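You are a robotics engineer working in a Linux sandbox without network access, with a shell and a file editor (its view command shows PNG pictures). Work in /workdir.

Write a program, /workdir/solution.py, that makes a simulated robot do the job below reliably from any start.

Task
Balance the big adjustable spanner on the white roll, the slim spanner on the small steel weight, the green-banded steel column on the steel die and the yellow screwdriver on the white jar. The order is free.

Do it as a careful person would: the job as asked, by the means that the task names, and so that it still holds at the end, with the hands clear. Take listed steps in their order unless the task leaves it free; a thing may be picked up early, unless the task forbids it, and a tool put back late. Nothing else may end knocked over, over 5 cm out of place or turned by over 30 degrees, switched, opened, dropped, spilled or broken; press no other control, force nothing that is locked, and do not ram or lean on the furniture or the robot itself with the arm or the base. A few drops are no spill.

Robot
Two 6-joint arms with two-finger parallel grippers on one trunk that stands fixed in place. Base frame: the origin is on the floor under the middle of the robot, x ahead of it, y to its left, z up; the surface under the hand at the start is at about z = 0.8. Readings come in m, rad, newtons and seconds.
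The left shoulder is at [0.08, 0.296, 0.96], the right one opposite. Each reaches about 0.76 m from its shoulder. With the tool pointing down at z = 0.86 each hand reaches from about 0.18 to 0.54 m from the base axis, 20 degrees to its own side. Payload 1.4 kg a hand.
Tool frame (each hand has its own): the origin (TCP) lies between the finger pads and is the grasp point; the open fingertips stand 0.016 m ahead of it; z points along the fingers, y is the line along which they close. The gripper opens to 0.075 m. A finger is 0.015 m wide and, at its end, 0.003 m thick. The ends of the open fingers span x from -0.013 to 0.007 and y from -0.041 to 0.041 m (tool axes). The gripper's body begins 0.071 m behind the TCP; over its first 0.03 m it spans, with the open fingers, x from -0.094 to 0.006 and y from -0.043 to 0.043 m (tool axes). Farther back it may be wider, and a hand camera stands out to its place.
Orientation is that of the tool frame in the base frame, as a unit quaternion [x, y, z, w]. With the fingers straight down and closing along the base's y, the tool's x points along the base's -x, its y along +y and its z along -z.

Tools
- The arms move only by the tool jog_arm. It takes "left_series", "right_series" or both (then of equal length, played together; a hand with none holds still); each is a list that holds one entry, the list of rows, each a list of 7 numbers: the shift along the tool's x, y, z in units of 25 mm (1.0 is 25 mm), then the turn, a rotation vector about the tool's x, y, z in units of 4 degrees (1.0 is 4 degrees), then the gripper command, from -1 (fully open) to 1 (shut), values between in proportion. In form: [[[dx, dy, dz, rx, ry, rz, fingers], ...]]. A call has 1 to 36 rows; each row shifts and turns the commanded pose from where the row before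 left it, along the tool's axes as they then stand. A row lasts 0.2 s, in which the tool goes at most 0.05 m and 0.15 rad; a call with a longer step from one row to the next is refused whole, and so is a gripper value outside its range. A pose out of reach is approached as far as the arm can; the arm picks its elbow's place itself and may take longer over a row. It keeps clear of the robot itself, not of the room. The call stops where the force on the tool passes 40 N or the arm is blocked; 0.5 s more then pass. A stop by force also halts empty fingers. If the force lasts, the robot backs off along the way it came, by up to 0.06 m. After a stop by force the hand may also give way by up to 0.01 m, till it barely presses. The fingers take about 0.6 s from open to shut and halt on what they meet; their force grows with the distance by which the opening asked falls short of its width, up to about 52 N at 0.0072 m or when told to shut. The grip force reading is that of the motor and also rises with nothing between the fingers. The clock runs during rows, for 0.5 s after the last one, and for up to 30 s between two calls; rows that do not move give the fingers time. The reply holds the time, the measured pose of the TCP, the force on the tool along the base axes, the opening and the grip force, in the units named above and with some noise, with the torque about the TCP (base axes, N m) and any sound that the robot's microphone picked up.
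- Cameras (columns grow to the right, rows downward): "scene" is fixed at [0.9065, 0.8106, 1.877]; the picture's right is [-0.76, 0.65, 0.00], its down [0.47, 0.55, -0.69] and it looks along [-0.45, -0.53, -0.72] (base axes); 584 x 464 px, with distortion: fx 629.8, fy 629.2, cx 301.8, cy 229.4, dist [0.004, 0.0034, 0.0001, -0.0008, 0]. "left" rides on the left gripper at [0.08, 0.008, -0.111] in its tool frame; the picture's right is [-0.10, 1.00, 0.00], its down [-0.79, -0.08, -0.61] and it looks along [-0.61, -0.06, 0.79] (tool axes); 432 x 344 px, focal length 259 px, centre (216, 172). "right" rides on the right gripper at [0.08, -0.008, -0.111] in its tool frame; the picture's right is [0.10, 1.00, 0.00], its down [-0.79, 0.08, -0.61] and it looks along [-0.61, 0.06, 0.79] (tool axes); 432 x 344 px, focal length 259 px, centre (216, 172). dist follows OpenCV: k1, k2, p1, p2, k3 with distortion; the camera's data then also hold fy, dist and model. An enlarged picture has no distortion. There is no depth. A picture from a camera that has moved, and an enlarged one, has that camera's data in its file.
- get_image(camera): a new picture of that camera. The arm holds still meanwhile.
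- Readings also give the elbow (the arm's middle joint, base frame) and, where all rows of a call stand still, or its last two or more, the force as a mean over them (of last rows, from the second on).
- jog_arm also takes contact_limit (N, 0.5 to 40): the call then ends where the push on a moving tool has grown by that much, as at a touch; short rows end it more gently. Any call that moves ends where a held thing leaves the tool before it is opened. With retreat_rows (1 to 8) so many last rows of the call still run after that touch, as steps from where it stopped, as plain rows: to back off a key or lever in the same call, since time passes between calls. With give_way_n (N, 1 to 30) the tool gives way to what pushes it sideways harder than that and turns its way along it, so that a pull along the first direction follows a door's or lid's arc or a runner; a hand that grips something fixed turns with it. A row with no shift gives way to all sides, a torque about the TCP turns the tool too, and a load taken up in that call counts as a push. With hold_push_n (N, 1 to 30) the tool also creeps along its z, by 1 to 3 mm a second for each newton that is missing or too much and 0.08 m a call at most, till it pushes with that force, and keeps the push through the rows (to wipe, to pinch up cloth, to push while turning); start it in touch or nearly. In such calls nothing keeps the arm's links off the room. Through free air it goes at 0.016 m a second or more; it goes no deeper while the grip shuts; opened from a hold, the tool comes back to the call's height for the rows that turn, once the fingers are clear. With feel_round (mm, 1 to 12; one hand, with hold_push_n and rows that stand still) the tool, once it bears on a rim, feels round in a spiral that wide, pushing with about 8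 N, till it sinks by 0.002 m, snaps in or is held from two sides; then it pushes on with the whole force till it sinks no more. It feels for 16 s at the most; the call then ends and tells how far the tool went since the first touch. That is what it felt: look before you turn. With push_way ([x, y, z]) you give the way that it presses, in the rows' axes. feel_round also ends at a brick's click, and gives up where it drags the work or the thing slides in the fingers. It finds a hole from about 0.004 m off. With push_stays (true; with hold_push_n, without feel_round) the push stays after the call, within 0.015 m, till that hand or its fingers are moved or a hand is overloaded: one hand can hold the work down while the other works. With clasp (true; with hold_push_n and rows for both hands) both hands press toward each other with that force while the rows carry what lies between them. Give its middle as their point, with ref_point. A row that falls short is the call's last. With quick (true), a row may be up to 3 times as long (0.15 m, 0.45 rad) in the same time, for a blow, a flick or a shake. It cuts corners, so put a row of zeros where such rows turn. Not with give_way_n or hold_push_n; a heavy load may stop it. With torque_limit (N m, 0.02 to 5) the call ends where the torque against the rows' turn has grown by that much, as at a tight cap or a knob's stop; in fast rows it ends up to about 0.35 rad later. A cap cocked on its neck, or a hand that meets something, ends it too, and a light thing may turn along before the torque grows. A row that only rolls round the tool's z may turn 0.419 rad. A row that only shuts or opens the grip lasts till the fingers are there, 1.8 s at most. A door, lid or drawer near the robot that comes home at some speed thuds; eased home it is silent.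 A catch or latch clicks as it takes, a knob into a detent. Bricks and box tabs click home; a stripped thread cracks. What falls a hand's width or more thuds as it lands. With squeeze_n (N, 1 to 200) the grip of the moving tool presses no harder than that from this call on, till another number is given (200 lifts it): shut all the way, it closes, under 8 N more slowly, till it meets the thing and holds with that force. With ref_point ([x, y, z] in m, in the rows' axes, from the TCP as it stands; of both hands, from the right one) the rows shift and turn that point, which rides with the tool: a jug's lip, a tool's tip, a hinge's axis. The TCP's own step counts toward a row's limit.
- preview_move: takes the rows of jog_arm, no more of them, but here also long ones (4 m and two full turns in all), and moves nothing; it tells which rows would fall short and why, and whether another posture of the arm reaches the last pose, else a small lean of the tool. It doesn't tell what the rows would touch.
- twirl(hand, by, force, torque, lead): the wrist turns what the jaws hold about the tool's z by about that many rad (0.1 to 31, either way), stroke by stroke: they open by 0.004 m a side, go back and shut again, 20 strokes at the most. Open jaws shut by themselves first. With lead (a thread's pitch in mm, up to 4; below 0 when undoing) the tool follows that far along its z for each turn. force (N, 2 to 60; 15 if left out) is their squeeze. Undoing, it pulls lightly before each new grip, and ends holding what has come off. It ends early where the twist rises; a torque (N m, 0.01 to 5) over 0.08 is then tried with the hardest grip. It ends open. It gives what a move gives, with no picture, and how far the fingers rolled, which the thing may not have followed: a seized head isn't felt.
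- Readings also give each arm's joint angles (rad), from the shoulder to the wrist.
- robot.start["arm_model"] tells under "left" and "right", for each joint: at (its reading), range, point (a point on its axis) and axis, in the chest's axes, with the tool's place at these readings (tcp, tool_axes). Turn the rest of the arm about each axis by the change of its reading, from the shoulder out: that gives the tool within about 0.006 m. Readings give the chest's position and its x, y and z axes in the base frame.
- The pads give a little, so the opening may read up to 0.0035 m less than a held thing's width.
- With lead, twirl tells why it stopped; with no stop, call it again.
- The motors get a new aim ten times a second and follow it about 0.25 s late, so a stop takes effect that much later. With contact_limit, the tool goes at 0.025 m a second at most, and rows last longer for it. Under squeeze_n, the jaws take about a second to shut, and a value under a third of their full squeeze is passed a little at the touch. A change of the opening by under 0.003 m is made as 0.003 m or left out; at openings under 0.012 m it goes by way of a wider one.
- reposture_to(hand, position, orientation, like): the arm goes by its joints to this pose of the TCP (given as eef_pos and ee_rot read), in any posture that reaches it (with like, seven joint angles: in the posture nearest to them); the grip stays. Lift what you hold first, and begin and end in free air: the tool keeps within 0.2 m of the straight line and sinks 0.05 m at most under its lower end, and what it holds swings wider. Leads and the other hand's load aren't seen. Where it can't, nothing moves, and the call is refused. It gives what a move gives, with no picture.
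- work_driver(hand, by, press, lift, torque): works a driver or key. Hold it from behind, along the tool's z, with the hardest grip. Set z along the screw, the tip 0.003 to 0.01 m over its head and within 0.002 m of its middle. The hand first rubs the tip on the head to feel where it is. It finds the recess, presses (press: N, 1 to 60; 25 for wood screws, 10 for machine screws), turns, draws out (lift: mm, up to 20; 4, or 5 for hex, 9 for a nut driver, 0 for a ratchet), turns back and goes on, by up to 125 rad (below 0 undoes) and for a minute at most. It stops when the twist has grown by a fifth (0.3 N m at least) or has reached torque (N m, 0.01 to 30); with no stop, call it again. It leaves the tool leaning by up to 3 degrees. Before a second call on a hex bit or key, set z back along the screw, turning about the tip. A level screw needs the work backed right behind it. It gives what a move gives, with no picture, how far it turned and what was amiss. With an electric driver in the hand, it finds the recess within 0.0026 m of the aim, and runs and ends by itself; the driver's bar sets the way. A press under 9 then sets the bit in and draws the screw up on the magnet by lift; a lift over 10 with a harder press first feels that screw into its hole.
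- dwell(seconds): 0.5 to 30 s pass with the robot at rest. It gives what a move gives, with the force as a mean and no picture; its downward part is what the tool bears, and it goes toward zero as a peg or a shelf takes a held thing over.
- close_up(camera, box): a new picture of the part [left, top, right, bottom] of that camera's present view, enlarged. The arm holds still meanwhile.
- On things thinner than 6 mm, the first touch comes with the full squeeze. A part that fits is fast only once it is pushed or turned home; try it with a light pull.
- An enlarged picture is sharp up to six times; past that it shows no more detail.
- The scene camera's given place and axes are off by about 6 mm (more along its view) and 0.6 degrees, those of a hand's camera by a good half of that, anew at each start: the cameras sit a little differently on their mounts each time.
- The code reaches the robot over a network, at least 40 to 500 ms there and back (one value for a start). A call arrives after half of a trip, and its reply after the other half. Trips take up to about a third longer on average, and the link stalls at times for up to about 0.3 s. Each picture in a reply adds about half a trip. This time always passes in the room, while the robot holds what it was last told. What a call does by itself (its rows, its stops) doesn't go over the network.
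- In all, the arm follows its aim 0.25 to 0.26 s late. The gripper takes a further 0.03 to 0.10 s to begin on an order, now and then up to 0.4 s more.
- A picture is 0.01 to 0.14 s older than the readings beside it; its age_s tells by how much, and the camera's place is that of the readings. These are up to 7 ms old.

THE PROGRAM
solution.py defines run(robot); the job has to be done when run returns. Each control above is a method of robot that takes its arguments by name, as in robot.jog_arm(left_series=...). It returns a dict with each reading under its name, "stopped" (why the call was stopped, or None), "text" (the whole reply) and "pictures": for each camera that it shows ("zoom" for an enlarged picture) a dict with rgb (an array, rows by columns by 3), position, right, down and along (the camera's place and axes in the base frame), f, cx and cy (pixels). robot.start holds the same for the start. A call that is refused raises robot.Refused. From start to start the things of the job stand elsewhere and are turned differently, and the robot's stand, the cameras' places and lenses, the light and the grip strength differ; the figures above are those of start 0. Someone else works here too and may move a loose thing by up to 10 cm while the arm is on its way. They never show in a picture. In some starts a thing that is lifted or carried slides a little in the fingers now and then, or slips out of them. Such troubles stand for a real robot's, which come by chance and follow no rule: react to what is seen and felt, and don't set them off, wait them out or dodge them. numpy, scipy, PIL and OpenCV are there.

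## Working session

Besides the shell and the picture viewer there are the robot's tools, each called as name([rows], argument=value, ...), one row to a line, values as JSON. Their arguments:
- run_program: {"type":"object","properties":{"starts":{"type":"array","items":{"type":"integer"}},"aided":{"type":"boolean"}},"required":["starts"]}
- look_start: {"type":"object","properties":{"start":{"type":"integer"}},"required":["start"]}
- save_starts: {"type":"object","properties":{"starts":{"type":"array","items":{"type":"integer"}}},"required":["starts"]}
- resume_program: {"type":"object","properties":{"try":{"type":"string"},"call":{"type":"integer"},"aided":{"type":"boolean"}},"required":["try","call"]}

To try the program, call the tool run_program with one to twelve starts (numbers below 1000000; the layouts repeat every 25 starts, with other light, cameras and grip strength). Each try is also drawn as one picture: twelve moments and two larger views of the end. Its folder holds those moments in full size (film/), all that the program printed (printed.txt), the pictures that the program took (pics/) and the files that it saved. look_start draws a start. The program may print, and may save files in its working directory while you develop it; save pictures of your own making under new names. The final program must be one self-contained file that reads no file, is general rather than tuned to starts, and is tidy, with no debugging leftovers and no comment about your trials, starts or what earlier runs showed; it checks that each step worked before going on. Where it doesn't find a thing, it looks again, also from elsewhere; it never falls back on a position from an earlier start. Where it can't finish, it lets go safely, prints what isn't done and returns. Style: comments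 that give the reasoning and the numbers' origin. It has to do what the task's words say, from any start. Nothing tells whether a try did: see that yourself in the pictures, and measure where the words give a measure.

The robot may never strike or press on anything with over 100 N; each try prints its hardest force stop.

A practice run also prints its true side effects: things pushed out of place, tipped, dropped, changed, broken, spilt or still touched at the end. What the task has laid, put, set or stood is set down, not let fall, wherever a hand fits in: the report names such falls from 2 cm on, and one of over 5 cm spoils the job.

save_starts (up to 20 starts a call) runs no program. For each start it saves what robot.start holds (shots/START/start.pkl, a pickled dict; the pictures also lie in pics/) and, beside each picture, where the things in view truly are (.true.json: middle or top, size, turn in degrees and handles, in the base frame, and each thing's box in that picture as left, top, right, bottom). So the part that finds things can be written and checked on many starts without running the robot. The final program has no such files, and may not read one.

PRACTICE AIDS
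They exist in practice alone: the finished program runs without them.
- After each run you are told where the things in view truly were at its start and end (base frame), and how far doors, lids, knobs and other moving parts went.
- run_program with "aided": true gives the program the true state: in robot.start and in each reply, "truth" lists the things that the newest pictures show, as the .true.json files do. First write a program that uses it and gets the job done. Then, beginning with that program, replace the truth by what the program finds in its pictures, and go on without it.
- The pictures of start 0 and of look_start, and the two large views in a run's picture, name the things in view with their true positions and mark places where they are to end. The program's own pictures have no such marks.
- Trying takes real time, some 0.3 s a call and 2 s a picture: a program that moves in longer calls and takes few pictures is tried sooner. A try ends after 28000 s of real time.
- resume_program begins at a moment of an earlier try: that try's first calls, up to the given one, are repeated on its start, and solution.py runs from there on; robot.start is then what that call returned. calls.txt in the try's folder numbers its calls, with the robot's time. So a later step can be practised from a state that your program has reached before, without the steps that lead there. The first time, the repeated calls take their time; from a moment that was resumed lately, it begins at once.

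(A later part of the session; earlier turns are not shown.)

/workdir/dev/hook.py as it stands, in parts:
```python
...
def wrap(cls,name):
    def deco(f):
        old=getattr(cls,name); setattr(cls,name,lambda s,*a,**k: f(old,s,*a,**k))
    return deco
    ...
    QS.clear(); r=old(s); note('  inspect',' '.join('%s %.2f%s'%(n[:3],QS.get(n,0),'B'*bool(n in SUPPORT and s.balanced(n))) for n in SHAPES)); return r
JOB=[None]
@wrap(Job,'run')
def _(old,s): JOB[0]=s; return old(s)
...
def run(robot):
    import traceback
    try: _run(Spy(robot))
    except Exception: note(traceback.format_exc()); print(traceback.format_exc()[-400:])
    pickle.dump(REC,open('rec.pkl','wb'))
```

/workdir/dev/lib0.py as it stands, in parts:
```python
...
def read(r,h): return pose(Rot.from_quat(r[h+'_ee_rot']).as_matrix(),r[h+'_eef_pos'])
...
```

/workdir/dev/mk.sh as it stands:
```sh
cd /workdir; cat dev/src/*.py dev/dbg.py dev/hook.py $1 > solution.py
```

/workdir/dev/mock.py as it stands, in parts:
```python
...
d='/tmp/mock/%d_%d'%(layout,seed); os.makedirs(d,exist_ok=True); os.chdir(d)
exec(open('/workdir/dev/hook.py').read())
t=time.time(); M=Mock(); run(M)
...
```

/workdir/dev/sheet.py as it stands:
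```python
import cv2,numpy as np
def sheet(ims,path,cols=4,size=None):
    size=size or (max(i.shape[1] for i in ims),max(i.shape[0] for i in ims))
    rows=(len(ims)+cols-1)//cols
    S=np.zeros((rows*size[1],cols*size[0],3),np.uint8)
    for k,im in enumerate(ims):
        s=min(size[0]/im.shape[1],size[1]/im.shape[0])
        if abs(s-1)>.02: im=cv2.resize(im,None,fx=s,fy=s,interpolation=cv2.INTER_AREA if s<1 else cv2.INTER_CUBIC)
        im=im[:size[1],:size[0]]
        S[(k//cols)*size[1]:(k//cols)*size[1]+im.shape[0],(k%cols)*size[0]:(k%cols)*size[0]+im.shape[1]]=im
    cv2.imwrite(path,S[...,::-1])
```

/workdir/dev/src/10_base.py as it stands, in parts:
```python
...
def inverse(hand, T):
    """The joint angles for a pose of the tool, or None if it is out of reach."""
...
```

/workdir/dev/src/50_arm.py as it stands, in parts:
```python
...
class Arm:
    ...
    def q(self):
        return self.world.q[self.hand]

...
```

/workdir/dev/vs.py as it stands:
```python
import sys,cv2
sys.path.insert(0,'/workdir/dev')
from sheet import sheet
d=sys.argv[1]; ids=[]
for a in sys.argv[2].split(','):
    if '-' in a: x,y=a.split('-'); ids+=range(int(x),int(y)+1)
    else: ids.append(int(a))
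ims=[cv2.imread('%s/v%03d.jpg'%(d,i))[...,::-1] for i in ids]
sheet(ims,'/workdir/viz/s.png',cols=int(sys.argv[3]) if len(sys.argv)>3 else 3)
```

```bash
cd /workdir; cat > dev/lg.sh <<'E'
# key lines of a run's log
for d in "$@"; do echo "== $d"; grep -h -B2 '\* REL' $d/log.txt | grep -v '^--' > /tmp/rel.txt; grep -h '\] \*\|inspect\|Traceback\|Error' $d/log.txt | sed 's/ inhand.*//; s/  */ /g' | cut -c1-150; done
E
sh dev/lg.sh runs/016_start14 runs/016_start19; grep -h -A1 "   x " runs/016_start14/log.txt | grep -v '^--' | sed 's/ inhand.*//' | cut -c1-150 | head -40
```

```text
== runs/016_start14
[19] * confirm scene colu v13 0.30 no [720. 7.5 807. ] off 207
[20] * confirm scene colu v14 0.29 no [720. 20. 807.] off 218
[22] inspect adj 0.00 sli 0.00 col 0.00 scr 0.00 rol 0.00 wei 0.76 die 0.00 jar 0.00
[22] * MOVE adju right f1 g12 l20 t0 1.7
[87] * REL rest [-2.2 -0.1 -0.5 -0.6 -1.4] true 4.0,1.5 z848 t1
[98] inspect adj 0.62B sli 0.70 col 0.44 scr 0.59 rol 0.86 wei 0.79 die 0.61 jar 0.73
[98] * MOVE scre left f1 g-50 l25 t0 0.7
[160] * REL rest [-0.4 -0.1 -0.5 -0. 0.7] true 0.0,0.5 z903 t0
[171] inspect adj 0.63B sli 0.70 col 0.44 scr 0.55B rol 0.86 wei 0.79 die 0.61 jar 0.71
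[171] * MOVE slim left f0 g-17 l40 t0 3.8
[178] * TRUE slim spanner [0.512, 0.058, 0.804] -85.0 -> [0.446, 0.023, 0.804] -81.0 tilt 1
[184] * TROUBLE the slim spanner is not seen where it was
[192] * confirm scene slim v72 0.06 no [501.7 59. 803.2] off 66
[193] inspect adj 0.00B sli 0.61 col 0.00 scr 0.00B rol 0.00 wei 0.00 die 0.00 jar 0.00
[193] * MOVE slim left f0 g-17 l40 t0 3.9
[277] * REL rest [ 0.9 -0.7 0.3 -0. -0.2] true -1.6,-0.2 z848 t0
[289] inspect adj 0.63B sli 0.68B col 0.43 scr 0.56B rol 0.86 wei 0.66 die 0.61 jar 0.72
[289] * MOVE colu right f1 g-18 l35 t0 1.4
[351] * REL rest [-0.6 0.1 -1.6 -0.7 -0.1] true 0.0,0.0 z873 t1
[362] inspect adj 0.63B sli 0.68B col 0.55B scr 0.56B rol 0.86 wei 0.67 die 0.65 jar 0.72
== runs/016_start19
[24] inspect adj 0.00 sli 0.00 col 0.00 scr 0.00 rol 0.00 wei 0.76 die 0.00 jar 0.00
[24] * MOVE adju right f1 g12 l0 t0 0.0
[86] * REL rest [ 0.5 -0.7 -0.3 -0.5 -0.2] true 0.7,1.2 z849 t2
[97] inspect adj 0.57B sli 0.68 col 0.56 scr 0.56 rol 0.87 wei 0.73 die 0.58 jar 0.68
[97] * MOVE scre left f1 g-50 l35 t-20 2.8
[162] * REL rest [-0. -0.3 -1.2 0.1 -1.1] true 0.6,0.1 z901 t3
[173] inspect adj 0.58B sli 0.68 col 0.56 scr 0.43B rol 0.87 wei 0.73 die 0.57 jar 0.64
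[173] * MOVE slim left f1 g-14 l15 t0 0.6
[237] * REL rest [ 1.6 -0.1 1. -0.3 -0.8] true -1.1,-1.0 z848 t1
[248] inspect adj 0.59B sli 0.65B col 0.56 scr 0.42B rol 0.87 wei 0.66 die 0.57 jar 0.62
[248] * MOVE colu right f0 g18 l15 t0 0.3
[312] * REL rest [ 0.4 0.6 -1. 0.3 -0.4] true 0.0,-1.0 z873 t0
[323] inspect adj 0.58B sli 0.65B col 0.68B scr 0.43B rol 0.87 wei 0.66 die 0.55 jar 0.62
[69]     x rest [ 0.3  0.4 14.  -0.7 -1.4] adj 0.52/0.32 rol 0.71/0.45
[69]   v31 rest [ 2.   0.5 15.4 -0.8 -1.4] true 3.0,1.5 z861 t1
[76]     x rest [-0.9 -0.   4.7 -0.4 -1.2] adj 0.55/0.33 rol 0.67/0.40
[76]   v34 rest [-0.1  0.1  5.4 -0.5 -1.1] true 4.0,1.5 z852 t1
[87]     x rest [-1.2 -0.2  0.1 -0.5 -1.4] adj 0.57/0.34 rol 0.61/0.41
[87]   v37 rest [-2.2 -0.1 -0.5 -0.6 -1.4] true 4.0,1.5 z848 t1
[144]     x rest [-0.3 -1.  17.4  0.2  0. ] scr 0.42/0.36 jar 0.74/0.65
[144]   v55 rest [-2.1 -0.9 15.8  0.3 -0.4] true 2.0,0.5 z918 t1
[149]     x rest [ 1.3 -0.1  7.2  0.1  0.2] scr 0.36/0.34 jar 0.74/0.59
[149]   v58 rest [ 0.2 -0.   6.1  0.1  0.1] true 0.0,0.5 z909 t1
[160]     x rest [ 0.5 -0.2  0.3 -0.   0.9] scr 0.36/0.34 jar 0.75/0.56
[160]   v61 rest [-0.4 -0.1 -0.5 -0.   0.7] true 0.0,0.5 z903 t0
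[239]     x rest [ 0.1  1.9 15.7 -0.2  0.6] sli 0.60/0.54 wei 0.63/0.54
[239]   v88 rest [ 1.5  2.1 15.2 -0.3  0.5] true -2.9,-2.8 z862 t1
[243]     x rest [-0.8  0.7  5.7 -0.3  0.6] sli 0.61/0.54 wei 0.58/0.54
[243]   v90 rest [-0.7  0.5  5.5 -0.2  0.5] true -0.0,-1.8 z853 t1
[257]     x rest [ 2.6 -0.8  0.8 -0.3 -0.6] sli 0.62/0.54 wei 0.59/0.56
[257]   v93 rest [ 3.1 -1.   0.6 -0.2 -0.8] true -3.8,0.1 z848 t1
[270]     x rest [-0.3 -0.1  5.5 -0.1  0.6] sli 0.60/0.54 wei 0.60/0.54
[270]   v95 rest [ 0.1 -0.8  5.  -0.   0.4] true -0.7,0.2 z852 t1
[277]     x rest [ 0.5 -0.4  0.7 -0.1 -0.1] sli 0.61/0.54 wei 0.60/0.56
[277]   v97 rest [ 0.9 -0.7  0.3 -0.  -0.2] true -1.6,-0.2 z848 t0
[333]     x rest [ 2.4 -0.9 15.1 -0.3 -0.3] col 0.53/0.44 die 0.60/0.82
[333]   v115 rest [ 0.9 -1.  14.3 -0.3 -0.2] true -1.5,1.3 z888 t1
[339]     x rest [ 0.8  0.5  7.  -0.2 -0.1] col 0.54/0.44 die 0.61/0.76
[339]   v118 rest [-0.3  0.4  6.5 -0.3 -0.1] true -0.6,-0.8 z881 t1
[351]     x rest [ 0.2  0.1 -1.2 -0.5 -0. ] col 0.51/0.44 die 0.61/0.67
[351]   v121 rest [-0.6  0.1 -1.6 -0.7 -0.1] true 0.0,0.0 z873 t1
```

View /workdir/runs/016_start19/film.png

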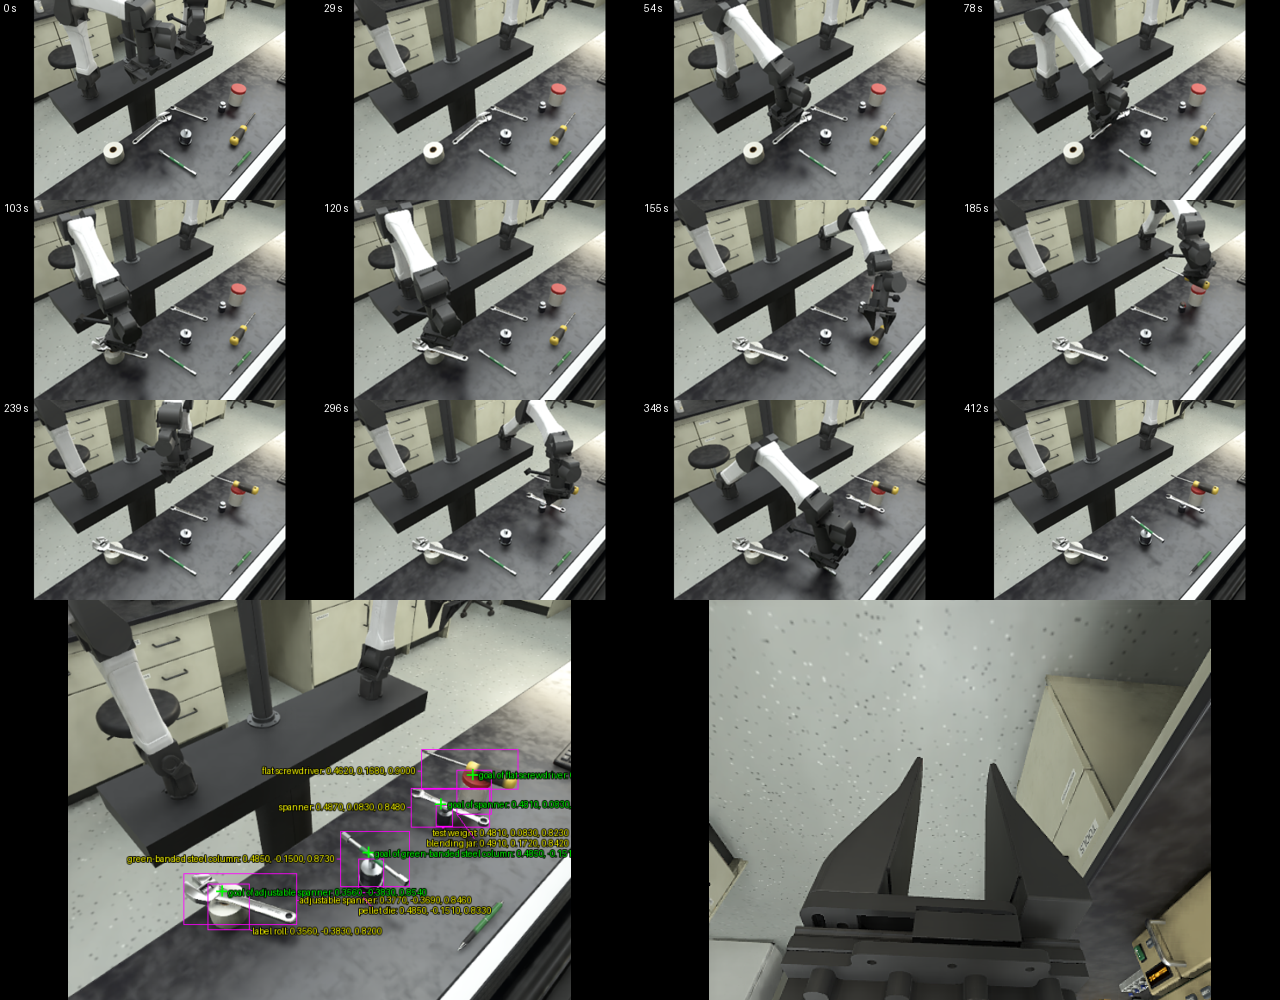

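```bash
cd /workdir; awk '/MOVE slim/{f++} f>=1&&f<=3' /tmp/mock/2_2/log.txt | cut -c1-170 | head -50
```

```text
[311] * MOVE slim left f0 g28 l0 t0 0.0
[314]   v123 grasp [-50.9   5.  139.6   0.6  -0.6  -0.4] w31.5 sli 0.50
[317]   v125 grasp [-20.4  -2.2  73.   -0.7  -0.3  -0.1] w31.5 sli 0.57
[322]     descend  n=4 err [ 0.1 -0.   0.7] lag [ 1.9 -2.2  1.1]
[324]   v127 grasp [ 1.9 -0.4 28.5 -0.4 -0.1 -0.1] w31.5 sli 0.67
[329]     descend  n=5 err [-0.1  0.1  1. ] lag [3.4 1.6 5.1]
[331]   v129 grasp [ 1.1 -0.2  8.2 -0.8 -0.6  0.1] w31.5 sli 0.68
[348]     touch True n=17 err [ 0.1 -0.  -6.9] lag [3.6 1.7 5.1]
[351]   v131  inhand [0.  0.2 7.2 0.1 1.1 0.1] w13.5 sli 0.69
[355]   v133 rest [-9.2 26.7 41.8  0.1  0.8] true 3.5,-25.8 z883 t1 inhand [-0.2  0.2  7.7  0.1  1.4  0.1] w13.5 sli 0.68 wei 0.65
[360]     descend  n=4 err [ 0.1 -0.1  0.8] lag [ 1.6 -2.8  4. ]
[362]     x rest [ 0.4  0.  18.2 -0.3  0.6] 
[362]   v135 rest [ 0.4  0.  18.2 -0.3  0.6] true -6.0,1.0 z859 t2 inhand [-0.3  0.2  8.2  0.1  1.7  0.1] w13.5 sli 0.64 wei 0.72
[378] * TROUBLE the left hand is held up on its way down
[388]     descend  n=5 err [-0.2 -0.1  1. ] lag [4.3 0.4 5.5]
[398]     touch True n=10 err [-0.1 -0.1  5.3] lag [4.2 0.2 5.5]
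[398] * REL  inhand [-0.5  0.3  8.5  0.1  1.8  0.1] lag [4.2 0.2 5.5]
[407]   inspect adj 0.52B sli 0.53 col 0.46 scr 0.82B rol 0.86 wei 0.64 die 0.55 jar 0.63
[407] * MOVE slim left f0 g28 l0 t0 0.0
[410]   v139 grasp [ -7.1  -1.8 133.5   3.2  -3.9  -0.1] w31.5 sli 0.64
[413]   v141 grasp [-20.5   2.1  75.   -0.8  -0.8   0.1] w31.5 sli 0.69
[418]     descend  n=4 err [ 0.  -0.   0.9] lag [ 3.1 -0.3  5.3]
[420]   v143 grasp [-3.4  0.7 32.9 -0.5 -1.2  0.1] w31.5 sli 0.69
[425]     descend  n=5 err [ 0.  -0.   0.3] lag [ 3.4 -0.5  5.3]
[427]   v145 grasp [-1.3  0.5 10.3 -0.1 -0.3  0.1] w31.5 sli 0.68
[443]     touch  n=16 err [ 0.1 -0.  -8.9] lag [ 3.6 -0.7  5.2]
[446]   v147  inhand [-0.1  0.3  7.   0.1 -0.4  0.1] w13.5 sli 0.69
[451]   v149 rest [-12.7  25.8  34.3   0.2  -0.1] true 6.9,-25.5 z874 t2 inhand [-0.3  0.3  7.2  0.1 -0.4  0.1] w13.5 sli 0.68 wei 0.67
[457]     descend  n=5 err [ 0.1 -0.   0.2] lag [ 1.9 -2.   4.4]
[459]     x rest [ 0.   0.1 16.6 -0.6 -0. ] 
[459]   v151 rest [ 0.   0.1 16.6 -0.6 -0. ] true -6.0,1.0 z856 t2 inhand [-0.4  0.3  7.3  0.1 -0.5  0.1] w13.5 sli 0.64 wei 0.72
[472] * TROUBLE the left hand is held up on its way down
[482]     descend  n=5 err [-0.   0.1  0.7] lag [ 3.9 -0.6  5. ]
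[492]     touch True n=10 err [-0.1  0.   6.2] lag [ 3.9 -0.6  5. ]
[492] * REL  inhand [-0.6  0.3  7.4  0.1 -0.5  0.1] lag [ 3.9 -0.6  5. ]
[501]   inspect adj 0.52B sli 0.48 col 0.46 scr 0.82B rol 0.86 wei 0.64 die 0.55 jar 0.63
[501] * MOVE slim left f0 g28 l0 t0 0.0
[504]   v155 grasp [-62.3  -2.3 132.5  -0.7  -4.    0.3] w31.5 sli 0.62
[507]   v157 grasp [-22.8   3.1  71.    0.5   0.4   0.1] w31.5 sli 0.71
[512]     descend  n=4 err [ 0. -0.  1.] lag [3.8 0.3 5.4]
[514]   v159 grasp [-2.5  1.7 32.6  0.5  0.9  0.1] w31.5 sli 0.70
[519]     descend  n=5 err [-0.  -0.   0.3] lag [ 2.5 -2.8  5.4]
[521]   v161 grasp [-0.8  0.7 10.7  0.7  1.  -0.1] w31.5 sli 0.69
[536]     touch  n=15 err [ 0.1 -0.  -7.9] lag [ 2.8 -3.   5.3]
[539]   v163  inhand [-0.1  0.3  5.4  0.1 -1.9  0.1] w13.5 sli 0.69
[544]   v165 rest [-11.4  26.8  36.9  -0.2  -0.1] true 5.9,-25.6 z876 t3 inhand [-0.2  0.3  5.6  0.1 -1.8  0.1] w13.5 sli 0.68 wei 0.66
[550]     descend  n=5 err [ 0.1 -0.   0.2] lag [ 2.  -2.   4.5]
[552]     x rest [-0.1  0.  16.5 -0.6 -0. ] 
[552]   v167 rest [-0.1  0.  16.5 -0.6 -0. ] true -5.0,1.0 z855 t3 inhand [-0.3  0.3  5.8  0.1 -1.7  0.1] w13.5 sli 0.66 wei 0.71
[566] * TROUBLE the left hand is held up on its way down
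```

run_program(starts=[115,108,118,107,100,122], aided=true)

```text
start 115: the program ran to its end; ended at 524 s after 399 calls; force stops 0; side effects: none; picture: runs/017_start115/film.png
truly, at the start (base frame, m): adjustable spanner middle [0.344, -0.247, 0.808], turned -96.0 degrees; label roll middle [0.365, -0.472, 0.82], turned -77.0 degrees; spanner middle [0.398, -0.032, 0.804], turned 165.0 degrees; test weight middle [0.433, -0.112, 0.823], turned -123.0 degrees; green-banded steel column middle [0.56, -0.366, 0.807], turned 31.0 degrees; pellet die middle [0.592, -0.197, 0.833], turned -145.0 degrees; flat screwdriver middle [0.614, -0.017, 0.815], turned 30.0 degrees; blending jar middle [0.497, 0.234, 0.842], turned 9.0 degrees; pen middle [0.68, -0.179, 0.805], turned -90.0 degrees
truly, at the end (base frame, m): adjustable spanner middle [0.389, -0.462, 0.846], turned -160.0 degrees; label roll middle [0.365, -0.472, 0.82], turned -77.0 degrees; spanner middle [0.433, -0.119, 0.848], turned 101.0 degrees; test weight middle [0.433, -0.112, 0.823], turned -123.0 degrees; green-banded steel column middle [0.591, -0.197, 0.872], turned 0.0 degrees; pellet die middle [0.592, -0.197, 0.833], turned -145.0 degrees; flat screwdriver middle [0.518, 0.254, 0.9], turned 40.0 degrees; blending jar middle [0.497, 0.234, 0.842], turned 9.0 degrees
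truly, parts that move: left monitor panel turns from -4 (shut) to 18 (open) degrees: -0.1 at the start, -0.1 to -0.1 on the way, -0.1 at the end; middle monitor panel turns from -4 (shut) to 18 (open) degrees: -0.1 at the start, -0.1 to -0.1 on the way, -0.1 at the end; column oven door turns from 0 (shut) to 110 (open) degrees: 0 at the start, 0 to 0 on the way, 0 at the end; columns drawer slides from 0 (shut) to 380 (open) mm: 0 at the start, 0 to 0 on the way, 0 at the end; guard columns drawer slides from 0 (shut) to 380 (open) mm: 0 at the start, 0 to 0 on the way, 0 at the end
column: stopped in row 7 (right hand): the held thing left the tool; the commanded pose is now the measured one
All four tools were seen balanced on their supports, with the hands clear.

start 108: the program ran to its end; ended at 387 s after 312 calls; force stops 0; side effects: none; picture: runs/017_start108/film.png
truly, at the start (base frame, m): adjustable spanner middle [0.398, -0.254, 0.808], turned -72.0 degrees; label roll middle [0.49, -0.525, 0.82], turned -97.0 degrees; spanner middle [0.412, -0.039, 0.804], turned 79.0 degrees; test weight middle [0.483, -0.052, 0.823], turned 42.0 degrees; green-banded steel column middle [0.549, -0.378, 0.807], turned -8.0 degrees; pellet die middle [0.51, -0.255, 0.833], turned -149.0 degrees; flat screwdriver middle [0.601, -0.012, 0.815], turned -105.0 degrees; blending jar middle [0.499, 0.308, 0.842], turned 21.0 degrees
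truly, at the end (base frame, m): adjustable spanner middle [0.465, -0.527, 0.846], turned 0.0 degrees; label roll middle [0.49, -0.525, 0.82], turned -97.0 degrees; spanner middle [0.476, -0.053, 0.848], turned 30.0 degrees; test weight middle [0.483, -0.052, 0.823], turned 42.0 degrees; green-banded steel column middle [0.509, -0.255, 0.873], turned -60.0 degrees; pellet die middle [0.51, -0.255, 0.833], turned -149.0 degrees; flat screwdriver middle [0.529, 0.305, 0.9], turned -3.0 degrees; blending jar middle [0.5, 0.309, 0.842], turned 21.0 degrees
truly, parts that move: middle monitor panel turns from -4 (shut) to 18 (open) degrees: -0.1 at the start, -0.1 to -0.1 on the way, -0.1 at the end; left monitor panel turns from -4 (shut) to 18 (open) degrees: -0.1 at the start, -0.1 to -0.1 on the way, -0.1 at the end; data computer power key slides from 0 (shut) to 3 (open) mm: -0 at the start, -0 to -0 on the way, -0 at the end
All four tools were seen balanced on their supports, with the hands clear.

start 118: the program ran to its end; ended at 341 s after 329 calls; force stops 0; side effects: none; picture: runs/017_start118/film.png
truly, at the start (base frame, m): adjustable spanner middle [0.38, -0.221, 0.808], turned 93.0 degrees; label roll middle [0.444, -0.524, 0.82], turned 129.0 degrees; spanner middle [0.372, -0.007, 0.804], turned 57.0 degrees; test weight middle [0.544, -0.125, 0.823], turned -91.0 degrees; green-banded steel column middle [0.564, -0.359, 0.807], turned -175.0 degrees; pellet die middle [0.516, -0.285, 0.833], turned 122.0 degrees; flat screwdriver middle [0.562, -0.042, 0.815], turned -173.0 degrees; blending jar middle [0.506, 0.135, 0.842], turned -32.0 degrees
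truly, at the end (base frame, m): adjustable spanner middle [0.418, -0.525, 0.846], turned -1.0 degrees; label roll middle [0.444, -0.524, 0.82], turned 129.0 degrees; spanner middle [0.536, -0.125, 0.848], turned 11.0 degrees; test weight middle [0.544, -0.125, 0.823], turned -91.0 degrees; green-banded steel column middle [0.517, -0.284, 0.873], turned -179.0 degrees; pellet die middle [0.516, -0.285, 0.833], turned 122.0 degrees; flat screwdriver middle [0.496, 0.108, 0.9], turned -110.0 degrees; blending jar middle [0.506, 0.135, 0.842], turned -32.0 degrees
truly, parts that move: middle monitor panel turns from -4 (shut) to 18 (open) degrees: -0.1 at the start, -0.1 to -0.1 on the way, -0.1 at the end; columns drawer slides from 0 (shut) to 380 (open) mm: 0 at the start, 0 to 0 on the way, 0 at the end; guard columns drawer slides from 0 (shut) to 380 (open) mm: 0 at the start, 0 to 0 on the way, 0 at the end; left monitor panel turns from -4 (shut) to 18 (open) degrees: -0.1 at the start, -0.1 to -0.1 on the way, -0.1 at the end
adjustable spanner: the adjustable spanner is not seen where it was
All four tools were seen balanced on their supports, with the hands clear.

start 107: the program ran to its end; ended at 348 s after 328 calls; force stops 0; side effects: none; picture: runs/017_start107/film.png
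truly, at the start (base frame, m): adjustable spanner middle [0.359, -0.244, 0.808], turned 75.0 degrees; label roll middle [0.411, -0.512, 0.82], turned 151.0 degrees; spanner middle [0.498, -0.096, 0.804], turned 94.0 degrees; test weight middle [0.555, -0.042, 0.823], turned -8.0 degrees; green-banded steel column middle [0.551, -0.408, 0.807], turned 119.0 degrees; pellet die middle [0.461, -0.292, 0.833], turned -128.0 degrees; flat screwdriver middle [0.586, 0.122, 0.815], turned -2.0 degrees; blending jar middle [0.504, 0.051, 0.842], turned 166.0 degrees
truly, at the end (base frame, m): adjustable spanner middle [0.385, -0.514, 0.846], turned 0.0 degrees; label roll middle [0.411, -0.512, 0.82], turned 151.0 degrees; spanner middle [0.55, -0.043, 0.848], turned 21.0 degrees; test weight middle [0.555, -0.042, 0.823], turned -8.0 degrees; green-banded steel column middle [0.461, -0.293, 0.873], turned 110.0 degrees; pellet die middle [0.461, -0.292, 0.833], turned -128.0 degrees; flat screwdriver middle [0.526, 0.071, 0.9], turned 40.0 degrees; blending jar middle [0.504, 0.051, 0.842], turned 166.0 degrees
truly, parts that move: middle monitor panel turns from -4 (shut) to 18 (open) degrees: -0.1 at the start, -0.1 to -0.1 on the way, -0.1 at the end; column oven door turns from 0 (shut) to 110 (open) degrees: 0 at the start, 0 to 0 on the way, 0 at the end
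adjustable spanner: the adjustable spanner is not seen where it was
All four tools were seen balanced on their supports, with the hands clear.

start 100: the program ran to its end; ended at 308 s after 323 calls; force stops 0; side effects: none; picture: runs/017_start100/film.png
truly, at the start (base frame, m): adjustable spanner middle [0.415, 0.095, 0.808], turned 43.0 degrees; label roll middle [0.521, -0.275, 0.82], turned 25.0 degrees; spanner middle [0.385, 0.341, 0.804], turned 91.0 degrees; test weight middle [0.553, 0.166, 0.823], turned 120.0 degrees; green-banded steel column middle [0.56, -0.16, 0.807], turned 33.0 degrees; pellet die middle [0.579, -0.007, 0.833], turned -36.0 degrees; flat screwdriver middle [0.531, 0.299, 0.815], turned -153.0 degrees; blending jar middle [0.348, 0.485, 0.842], turned -93.0 degrees; columns drawer middle [0.5, 0.15, 0.622], slid to 0.0 (shut 0.0, open 0.38)
truly, at the end (base frame, m): adjustable spanner middle [0.497, -0.277, 0.846], turned 0.0 degrees; label roll middle [0.521, -0.275, 0.82], turned 25.0 degrees; spanner middle [0.549, 0.169, 0.848], turned -20.0 degrees; test weight middle [0.553, 0.166, 0.823], turned 120.0 degrees; green-banded steel column middle [0.577, -0.007, 0.873], turned 30.0 degrees; pellet die middle [0.579, -0.007, 0.833], turned -36.0 degrees; flat screwdriver middle [0.321, 0.485, 0.9], turned -180.0 degrees; blending jar middle [0.348, 0.485, 0.842], turned -93.0 degrees
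truly, parts that move: columns drawer slides from 0 (shut) to 380 (open) mm: 0 at the start, 0 to 0 on the way, 0 at the end; left monitor panel turns from -4 (shut) to 18 (open) degrees: -0.1 at the start, -0.1 to -0.1 on the way, -0.1 at the end; middle monitor panel turns from -4 (shut) to 18 (open) degrees: -0.1 at the start, -0.1 to -0.1 on the way, -0.1 at the end; guard columns drawer slides from 0 (shut) to 380 (open) mm: 0 at the start, 0 to 0 on the way, 0 at the end
column: the die is not seen where it was
All four tools were seen balanced on their supports, with the hands clear.

start 122: the program ran to its end; ended at 406 s after 359 calls; force stops 0; side effects: none; picture: runs/017_start122/film.png
truly, at the start (base frame, m): adjustable spanner middle [0.352, -0.199, 0.808], turned 74.0 degrees; label roll middle [0.349, -0.521, 0.82], turned 174.0 degrees; spanner middle [0.436, 0.04, 0.804], turned 139.0 degrees; test weight middle [0.469, -0.09, 0.823], turned 166.0 degrees; green-banded steel column middle [0.569, -0.2, 0.807], turned 76.0 degrees; pellet die middle [0.558, -0.361, 0.833], turned 6.0 degrees; flat screwdriver middle [0.589, 0.06, 0.815], turned 115.0 degrees; blending jar middle [0.51, 0.292, 0.842], turned 62.0 degrees; pen middle [0.68, -0.181, 0.805], turned -90.0 degrees
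truly, at the end (base frame, m): adjustable spanner middle [0.324, -0.523, 0.846], turned 0.0 degrees; label roll middle [0.349, -0.521, 0.82], turned 174.0 degrees; spanner middle [0.475, -0.097, 0.848], turned 140.0 degrees; test weight middle [0.469, -0.09, 0.823], turned 166.0 degrees; green-banded steel column middle [0.557, -0.361, 0.873], turned -10.0 degrees; pellet die middle [0.558, -0.361, 0.833], turned 6.0 degrees; flat screwdriver middle [0.482, 0.304, 0.9], turned 169.0 degrees; blending jar middle [0.51, 0.291, 0.842], turned 61.0 degrees
truly, parts that move: middle monitor panel turns from -4 (shut) to 18 (open) degrees: -0.1 at the start, -0.1 to -0.1 on the way, -0.1 at the end; column oven door turns from 0 (shut) to 110 (open) degrees: 0 at the start, 0 to 0 on the way, 0 at the end; columns drawer slides from 0 (shut) to 380 (open) mm: 0 at the start, 0 to 0 on the way, 0 at the end; left monitor panel turns from -4 (shut) to 18 (open) degrees: -0.1 at the start, -0.1 to -0.1 on the way, -0.1 at the end; guard columns drawer slides from 0 (shut) to 380 (open) mm: 0 at the start, 0 to 0 on the way, 0 at the end
adjustable spanner: stopped in row 12 (right hand): the held thing left the tool; the commanded pose is now the measured one
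All four tools were seen balanced on their supports, with the hands clear.
```

```bash
cd /workdir; cp solution.py dev/sol_017.py; for s in 115 108 118 107 100 122; do sh dev/lg.sh runs/017_start$s | grep -v "inspect\|confirm scene colu .* \[7"; done; grep -h inspect runs/017_*/log.txt | grep -v " 0.00" | sed 's/.*inspect//' | tr -d 'B' | awk '{for(i=1;i<NF;i+=2){if(!($i in m)||$(i+1)<m[$i])m[$i]=$(i+1)}}END{for(k in m)printf "%s %s ",k,m[k]}'
```

```text
== runs/017_start115
[17] * confirm scene adju v11 0.41 no [ 352.5 -240. 807.5] off 11
[18] * confirm scene adju v12 0.42 no [ 350. -250. 807.5] off 7
[19] * confirm scene adju v13 0.27 no [ 337.5 -240. 807.5] off 10
[23] * confirm scene slim v17 0.25 no [ 350. -227.5 803.7] off 201
[24] * SCAN adjustable spanner
[33] * confirm left adju v22 0.27 no [582.5 592.5 807.5] off 873
[34] * confirm left adju v23 0.27 no [590. 567.5 807.5] off 851
[35] * confirm left adju v24 0.21 no [602.5 597.5 807.5] off 883
[47] * confirm right adju v29 0.35 no [ 350. -242.5 807.5] off 7
[55] * MOVE scre left f0 g-50 l30 t-20 4.7
[115] * REL rest [-0.1 1.6 1.4 0.9 1.3] true 1.1,-1.8 z903 t1
[127] * MOVE slim right f1 g-14 l0 t0 0.2
[161] * TRUE slim spanner [0.398, -0.032, 0.804] 165.0 -> [0.397, -0.036, 0.804] 165.0 tilt 1
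[198] * REL rest [ 0.4 -0.1 1.2 -0.5 -0.5] true -0.1,-1.3 z848 t0
[209] * MOVE colu right f0 g18 l35 t0 1.4
[242] * STOPPED stopped in row 7 (right hand): the held thing left the tool; the comma tcp z 846
[242] * TROUBLE stopped in row 7 (right hand): the held thing left the tool; the commanded pose is now the
[249] * MOVE adju right f1 g12 l0 t0 0.0
[310] * REL rest [-0.2 0.3 -1.3 0.3 -3.7] true 1.6,0.2 z847 t3
[321] * MOVE colu right f0 g18 l35 t0 1.4
[388] * REL rest [-1.2 0.7 1.4 0.1 1.1] true 1.0,0.0 z875 t89
== runs/017_start108
[20] * MOVE adju right f0 g4 l10 t0 0.2
[80] * REL rest [ 0.2 -0.7 2.7 0.6 1.7] true -0.0,2.0 z849 t2
[91] * MOVE scre left f0 g-50 l15 t28 2.7
[121] * TRUE screwdriver [0.601, -0.012, 0.815] -105.0 -> [0.61, -0.015, 0.816] -102.0 tilt 14
[158] * REL rest [ 0.2 -0.3 0. 0.2 0.7] true 1.0,-1.5 z902 t18
[169] * MOVE slim right f0 g28 l20 t0 0.6
[235] * REL rest [0.5 1. 0.6 0.3 0.3] true -0.4,-2.6 z848 t0
[246] * MOVE colu right f1 g-18 l20 t0 0.4
[301] * REL rest [-0.7 0.9 -1.6 -0.1 0.8] true 0.5,0.9 z873 t0
== runs/017_start118
[22] * MOVE adju right f0 g4 l5 t0 0.1
[29] * TRUE adjustable spanner [0.38, -0.221, 0.808] 93.0 -> [0.38, -0.228, 0.808] 93.0 tilt 1
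[30] * TRUE adjustable spanner [0.38, -0.228, 0.808] 93.0 -> [0.378, -0.287, 0.808] 93.0 tilt 0
[35] * TROUBLE the adjustable spanner is not seen where it was
[42] * confirm scene adju v24 0.16 no [ 382.5 -229.4 807.8] off 58
[43] * MOVE adju right f0 g4 l5 t0 0.0
[101] * REL rest [-0.7 -0. 1.5 0.5 0.9] true 2.0,1.0 z849 t1
[112] * MOVE slim right f0 g28 l25 t0 0.7
[176] * REL rest [-1.8 0.3 0.6 0.3 1. ] true 0.9,-1.5 z848 t2
[187] * MOVE scre left f1 g-50 l40 t20 4.3
[245] * REL rest [ 0.1 -0.5 -0.9 -0.9 0.1] true 0.9,1.1 z901 t1
[256] * MOVE colu right f0 g18 l20 t0 0.9
[318] * REL rest [ 1.2 0.5 -1.5 -0.1 -0.7] true 1.0,1.0 z873 t1
== runs/017_start107
[18] * MOVE adju right f0 g4 l0 t0 0.0
[25] * TRUE adjustable spanner [0.359, -0.244, 0.808] 75.0 -> [0.38, -0.291, 0.808] 75.0 tilt 0
[31] * TROUBLE the adjustable spanner is not seen where it was
[38] * confirm scene adju v20 0.12 no [ 348. -250.1 807.8] off 52
[39] * MOVE adju right f0 g4 l0 t0 0.8
[101] * REL rest [ 0.1 0.2 -0.9 0.4 -2.5] true 1.0,1.0 z847 t2
[112] * MOVE slim right f0 g28 l40 t0 1.9
[179] * REL rest [1.7 0.3 0.3 0.1 0.4] true -2.0,-0.9 z848 t1
[191] * MOVE scre left f0 g-50 l10 t-10 4.0
[244] * REL rest [1.8 0.8 0.1 0.6 0.1] true 0.3,-1.2 z903 t2
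[255] * MOVE colu right f1 g-18 l15 t-8 1.0
[317] * REL rest [-0.1 0.5 -0.7 -0.6 0.6] true 0.9,-0.3 z873 t1
== runs/017_start100
[22] * MOVE scre left f1 g-50 l20 t0 0.5
[81] * REL rest [-1.3 -0.4 -1.9 -0.5 0.4] true 2.0,0.5 z900 t2
[92] * MOVE slim left f0 g28 l25 t0 0.9
[153] * REL rest [ 2.5 0.5 -0.3 0.5 -0.1] true -2.2,-1.5 z848 t1
[164] * MOVE colu right f0 g18 l40 t0 3.2
[243] * REL rest [-1. 0.4 3.1 0. 1.2] true 1.4,0.4 z877 t2
[249] * TROUBLE the die is not seen where it was
[254] * MOVE adju right f0 g4 l25 t0 0.7
[312] * REL rest [ 2.1 0.1 1.7 -0.5 1.6] true -1.0,2.0 z850 t2
== runs/017_start122
[20] * MOVE adju right f0 g4 l0 t0 0.0
[52] * STOPPED stopped in row 12 (right hand): the held thing left the tool; the comm tcp z 838
[52] * TROUBLE stopped in row 12 (right hand): the held thing left the tool; the commanded pose is now th
[59] * confirm scene adju v26 0.13 no [ 377.9 -371.8 807.5] off 41
[64] * MOVE adju right f0 g4 l0 t0 0.0
[126] * REL rest [ 0.3 -0.8 0.9 -0.2 -0.5] true 1.0,2.0 z848 t0
[137] * MOVE scre left f1 g-50 l35 t-20 2.8
[201] * REL rest [ 0.1 -0.4 -0.7 -0. -0.3] true 0.6,-0.1 z901 t5
[212] * MOVE colu right f0 g18 l25 t-8 1.7
[270] * REL rest [-0.6 0.1 -0.2 0.4 0.1] true 1.0,0.2 z874 t0
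[281] * MOVE slim left f1 g-14 l35 t0 1.4
[348] * REL rest [-1.8 0.5 1.2 0.3 -0.1] true 2.1,-1.5 z848 t0
jar 0.63 adj 0.52 die 0.52 wei 0.53 scr 0.42 sli 0.45 rol 0.73 col 0.44 
```

```bash
cd /workdir; awk '/MOVE colu/{f=1} /MOVE adju/{f=0} f' runs/017_start100/log.txt | sed 's/ inhand[^]]*]//; s/  */ /g' | cut -c1-150 | tail -n 27; python3 dev/vs.py runs/017_start115 11,12,29,30,31,22
```

```text
[176] descend n=5 err [0.6 0.7 0.6] lag [ 1.9 -1. 5.3]
[178] v70 grasp [ 1.6 1.2 30.7 -0.3 0. 0.1] w30.3 col 0.52
[182] descend n=4 err [-0.7 -0.5 0.7] lag [ 0.4 -0.4 5.5]
[184] v72 grasp [-1.2 1.8 9.8 -0.3 0.1 0.2] w30.3 col 0.52
[190] touch n=6 err [-1.5 -0.3 0.2] lag [-1.8 0. 3.1]
[193] v74 w11.6 col 0.54
[198] v76 rest [-49.3 -25.6 39. -0.2 9.6] true 48.1,25.3 z912 t10 w11.6 col 0.63 die 0.58
[204] descend n=5 err [ 0.2 -0.3 -1.4] lag [-2.8 -3.7 0.6]
[207] x rest [ 0.1 0.9 14. 0.5 0.6] col 0.64/0.42 die 0.65/0.54
[207] v79 rest [ 0.8 1.1 13.8 0.4 0.4] true -0.5,-0.9 z887 t1 w11.6 col 0.64 die 0.65
[211] descend n=4 err [-1.9 -0.4 -4.3] lag [-3.7 -2.1 -9.3]
[214] x rest [-3. 1. 0.9 0.2 1.4] col 0.64/0.42 die 0.63/0.41
[214] v82 rest [-2.2 1.2 0.6 0.1 1.3] true 3.1,-0.6 z875 t2 w11.6 col 0.64 die 0.63
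[218] descend n=4 err [-0.4 -0.2 -0.2] lag [-3.8 -1.6 -8.8]
[222] touch True n=4 err [ 1.5 0.9 16.1] lag [-2.5 -0.7 -3.4]
[225] x rest [ 1. 0.8 16.3 0.2 0.5] col 0.64/0.42 die 0.65/0.55
[225] v85 rest [ 1.2 0.9 16.2 0.1 0.5] true -0.5,-0.9 z890 t1 w11.6 col 0.64 die 0.65
[231] descend n=5 err [ 0.9 -0.1 0.5] lag [-1.6 -0.9 -4.6]
[234] x rest [ 0.3 0.5 13.3 0.3 0.9] col 0.65/0.42 die 0.64/0.50
[234] v88 rest [ 0.1 0.5 13.3 0.3 1. ] true 0.9,-0.5 z886 t1 w11.6 col 0.65 die 0.64
[240] touch n=6 err [-0.5 -1. -2.4] lag [-2.8 -1.3 -7. ]
[243] x rest [-1.8 0.2 3.5 0.1 1.3] col 0.64/0.42 die 0.63/0.40
[243] v91 rest [-1. 0.4 3.1 0. 1.2] true 1.4,0.4 z877 t2 w11.6 col 0.64 die 0.63
[243] * REL rest [-1. 0.4 3.1 0. 1.2] true 1.4,0.4 z877 t2 lag [-2.8 -1.3 -7. ]
[249] v93 rest [-2.5 1. 1.5 -0.2 -0.3] true 1.7,-1.0 z873 t0 w33.5 col 0.55
[249] * TROUBLE the die is not seen where it was
[254] inspect adj 0.66 sli 0.71B col 0.64B scr 0.72B rol 0.73 wei 0.75 die 0.61 jar 0.71
```

View /workdir/viz/s.png

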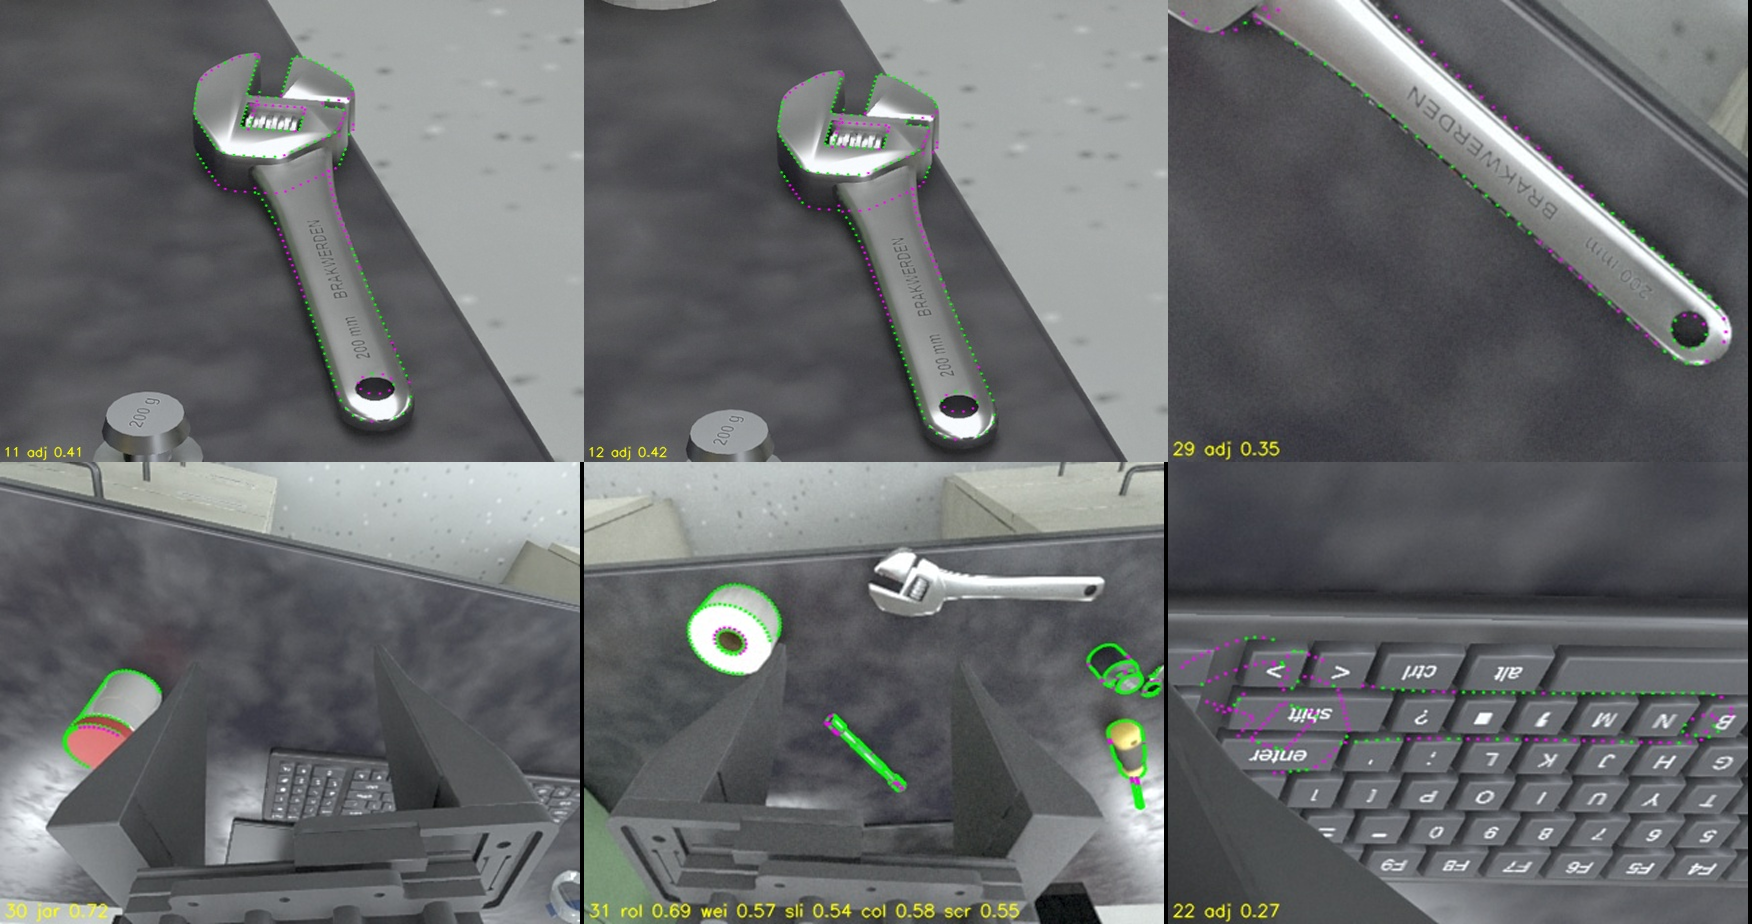

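```bash
cd /workdir; python3 - <<'E'
p='/workdir/dev/hook.py'; s=open(p).read()
s=s.replace("JOB=[None]\n","""JOB=[None]; MOVES=[]
@wrap(Arm,'play')
def _(old,s,poses):
    try: return old(s,poses)
    finally: MOVES.append((CALLS[0],s.hand,s.load,[inverse(s.hand,T) for T in poses],s.q.copy(),sys._getframe(2).f_code.co_name+'/'+sys._getframe(3).f_code.co_name,s.robot.last.get(s.hand+'_joint angles'),s.robot.last.get(s.hand+'_ft_force'),s.robot.last.get('time_s')))
""").replace("pickle.dump(REC,open('rec.pkl','wb'))","pickle.dump(REC,open('rec.pkl','wb')); pickle.dump(MOVES,open('moves.pkl','wb'))")
open(p,'w').write(s)
E
sh dev/mk.sh
```

```text
(no output)
```

run_program(starts=[100,101], aided=true)

```text
start 100: the program ran to its end; ended at 338 s after 336 calls; force stops 0; side effects: none; picture: runs/018_start100/film.png
truly, at the start (base frame, m): adjustable spanner middle [0.415, 0.095, 0.808], turned 43.0 degrees; label roll middle [0.521, -0.275, 0.82], turned 25.0 degrees; spanner middle [0.385, 0.341, 0.804], turned 91.0 degrees; test weight middle [0.553, 0.166, 0.823], turned 120.0 degrees; green-banded steel column middle [0.56, -0.16, 0.807], turned 33.0 degrees; pellet die middle [0.579, -0.007, 0.833], turned -36.0 degrees; flat screwdriver middle [0.531, 0.299, 0.815], turned -153.0 degrees; blending jar middle [0.348, 0.485, 0.842], turned -93.0 degrees; columns drawer middle [0.5, 0.15, 0.622], slid to 0.0 (shut 0.0, open 0.38)
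truly, at the end (base frame, m): adjustable spanner middle [0.5, -0.277, 0.846], turned -1.0 degrees; label roll middle [0.521, -0.275, 0.82], turned 25.0 degrees; spanner middle [0.548, 0.168, 0.848], turned -20.0 degrees; test weight middle [0.553, 0.166, 0.823], turned 120.0 degrees; green-banded steel column middle [0.579, -0.006, 0.873], turned 30.0 degrees; pellet die middle [0.579, -0.007, 0.833], turned -36.0 degrees; flat screwdriver middle [0.318, 0.485, 0.9], turned -179.0 degrees; blending jar middle [0.348, 0.485, 0.842], turned -93.0 degrees
truly, parts that move: columns drawer slides from 0 (shut) to 380 (open) mm: 0 at the start, 0 to 0 on the way, 0 at the end; left monitor panel turns from -4 (shut) to 18 (open) degrees: -0.1 at the start, -0.1 to -0.1 on the way, -0.1 at the end; middle monitor panel turns from -4 (shut) to 18 (open) degrees: -0.1 at the start, -0.1 to -0.1 on the way, -0.1 at the end; guard columns drawer slides from 0 (shut) to 380 (open) mm: 0 at the start, 0 to 0 on the way, 0 at the end
column: the die is not seen where it was
adjustable spanner: the adjustable spanner is not seen where it was
All four tools were seen balanced on their supports, with the hands clear.

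start 101: the program ran to its end; ended at 516 s after 430 calls; force stops 0; side effects: none; picture: runs/018_start101/film.png
truly, at the start (base frame, m): adjustable spanner middle [0.387, -0.155, 0.808], turned 0.0 degrees; label roll middle [0.358, -0.277, 0.82], turned 125.0 degrees; spanner middle [0.393, 0.205, 0.804], turned -81.0 degrees; test weight middle [0.531, 0.155, 0.823], turned -79.0 degrees; green-banded steel column middle [0.604, -0.216, 0.807], turned 37.0 degrees; pellet die middle [0.599, -0.038, 0.833], turned 19.0 degrees; flat screwdriver middle [0.59, 0.205, 0.815], turned -90.0 degrees; blending jar middle [0.391, 0.373, 0.842], turned -106.0 degrees; columns drawer middle [0.5, 0.1, 0.622], slid to 0.0 (shut 0.0, open 0.38)
truly, at the end (base frame, m): adjustable spanner middle [0.333, -0.286, 0.846], turned 18.0 degrees; label roll middle [0.358, -0.277, 0.82], turned 125.0 degrees; spanner middle [0.541, 0.166, 0.848], turned -130.0 degrees; test weight middle [0.531, 0.155, 0.823], turned -79.0 degrees; green-banded steel column middle [0.6, -0.036, 0.872], turned 30.0 degrees; pellet die middle [0.599, -0.038, 0.833], turned 19.0 degrees; flat screwdriver middle [0.422, 0.374, 0.9], turned 0.0 degrees; blending jar middle [0.391, 0.373, 0.842], turned -106.0 degrees
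truly, parts that move: columns drawer slides from 0 (shut) to 380 (open) mm: 0 at the start, 0 to 0 on the way, 0 at the end; left monitor panel turns from -4 (shut) to 18 (open) degrees: -0.1 at the start, -0.1 to -0.1 on the way, -0.1 at the end; guard columns drawer slides from 0 (shut) to 380 (open) mm: 0 at the start, 0 to 0 on the way, 0 at the end; middle monitor panel turns from -4 (shut) to 18 (open) degrees: -0.1 at the start, -0.1 to -0.1 on the way, -0.1 at the end; data computer power key slides from 0 (shut) to 3 (open) mm: -0 at the start, -0 to -0 on the way, -0 at the end
adjustable spanner: stopped in row 6 (right hand): the held thing left the tool; the commanded pose is now the measured one
slim spanner: stopped in row 5 (left hand): the held thing left the tool; the commanded pose is now the measured one
column: stopped in row 5 (right hand): the held thing left the tool; the commanded pose is now the measured one
column: the die is not seen where it was
All four tools were seen balanced on their supports, with the hands clear.
```

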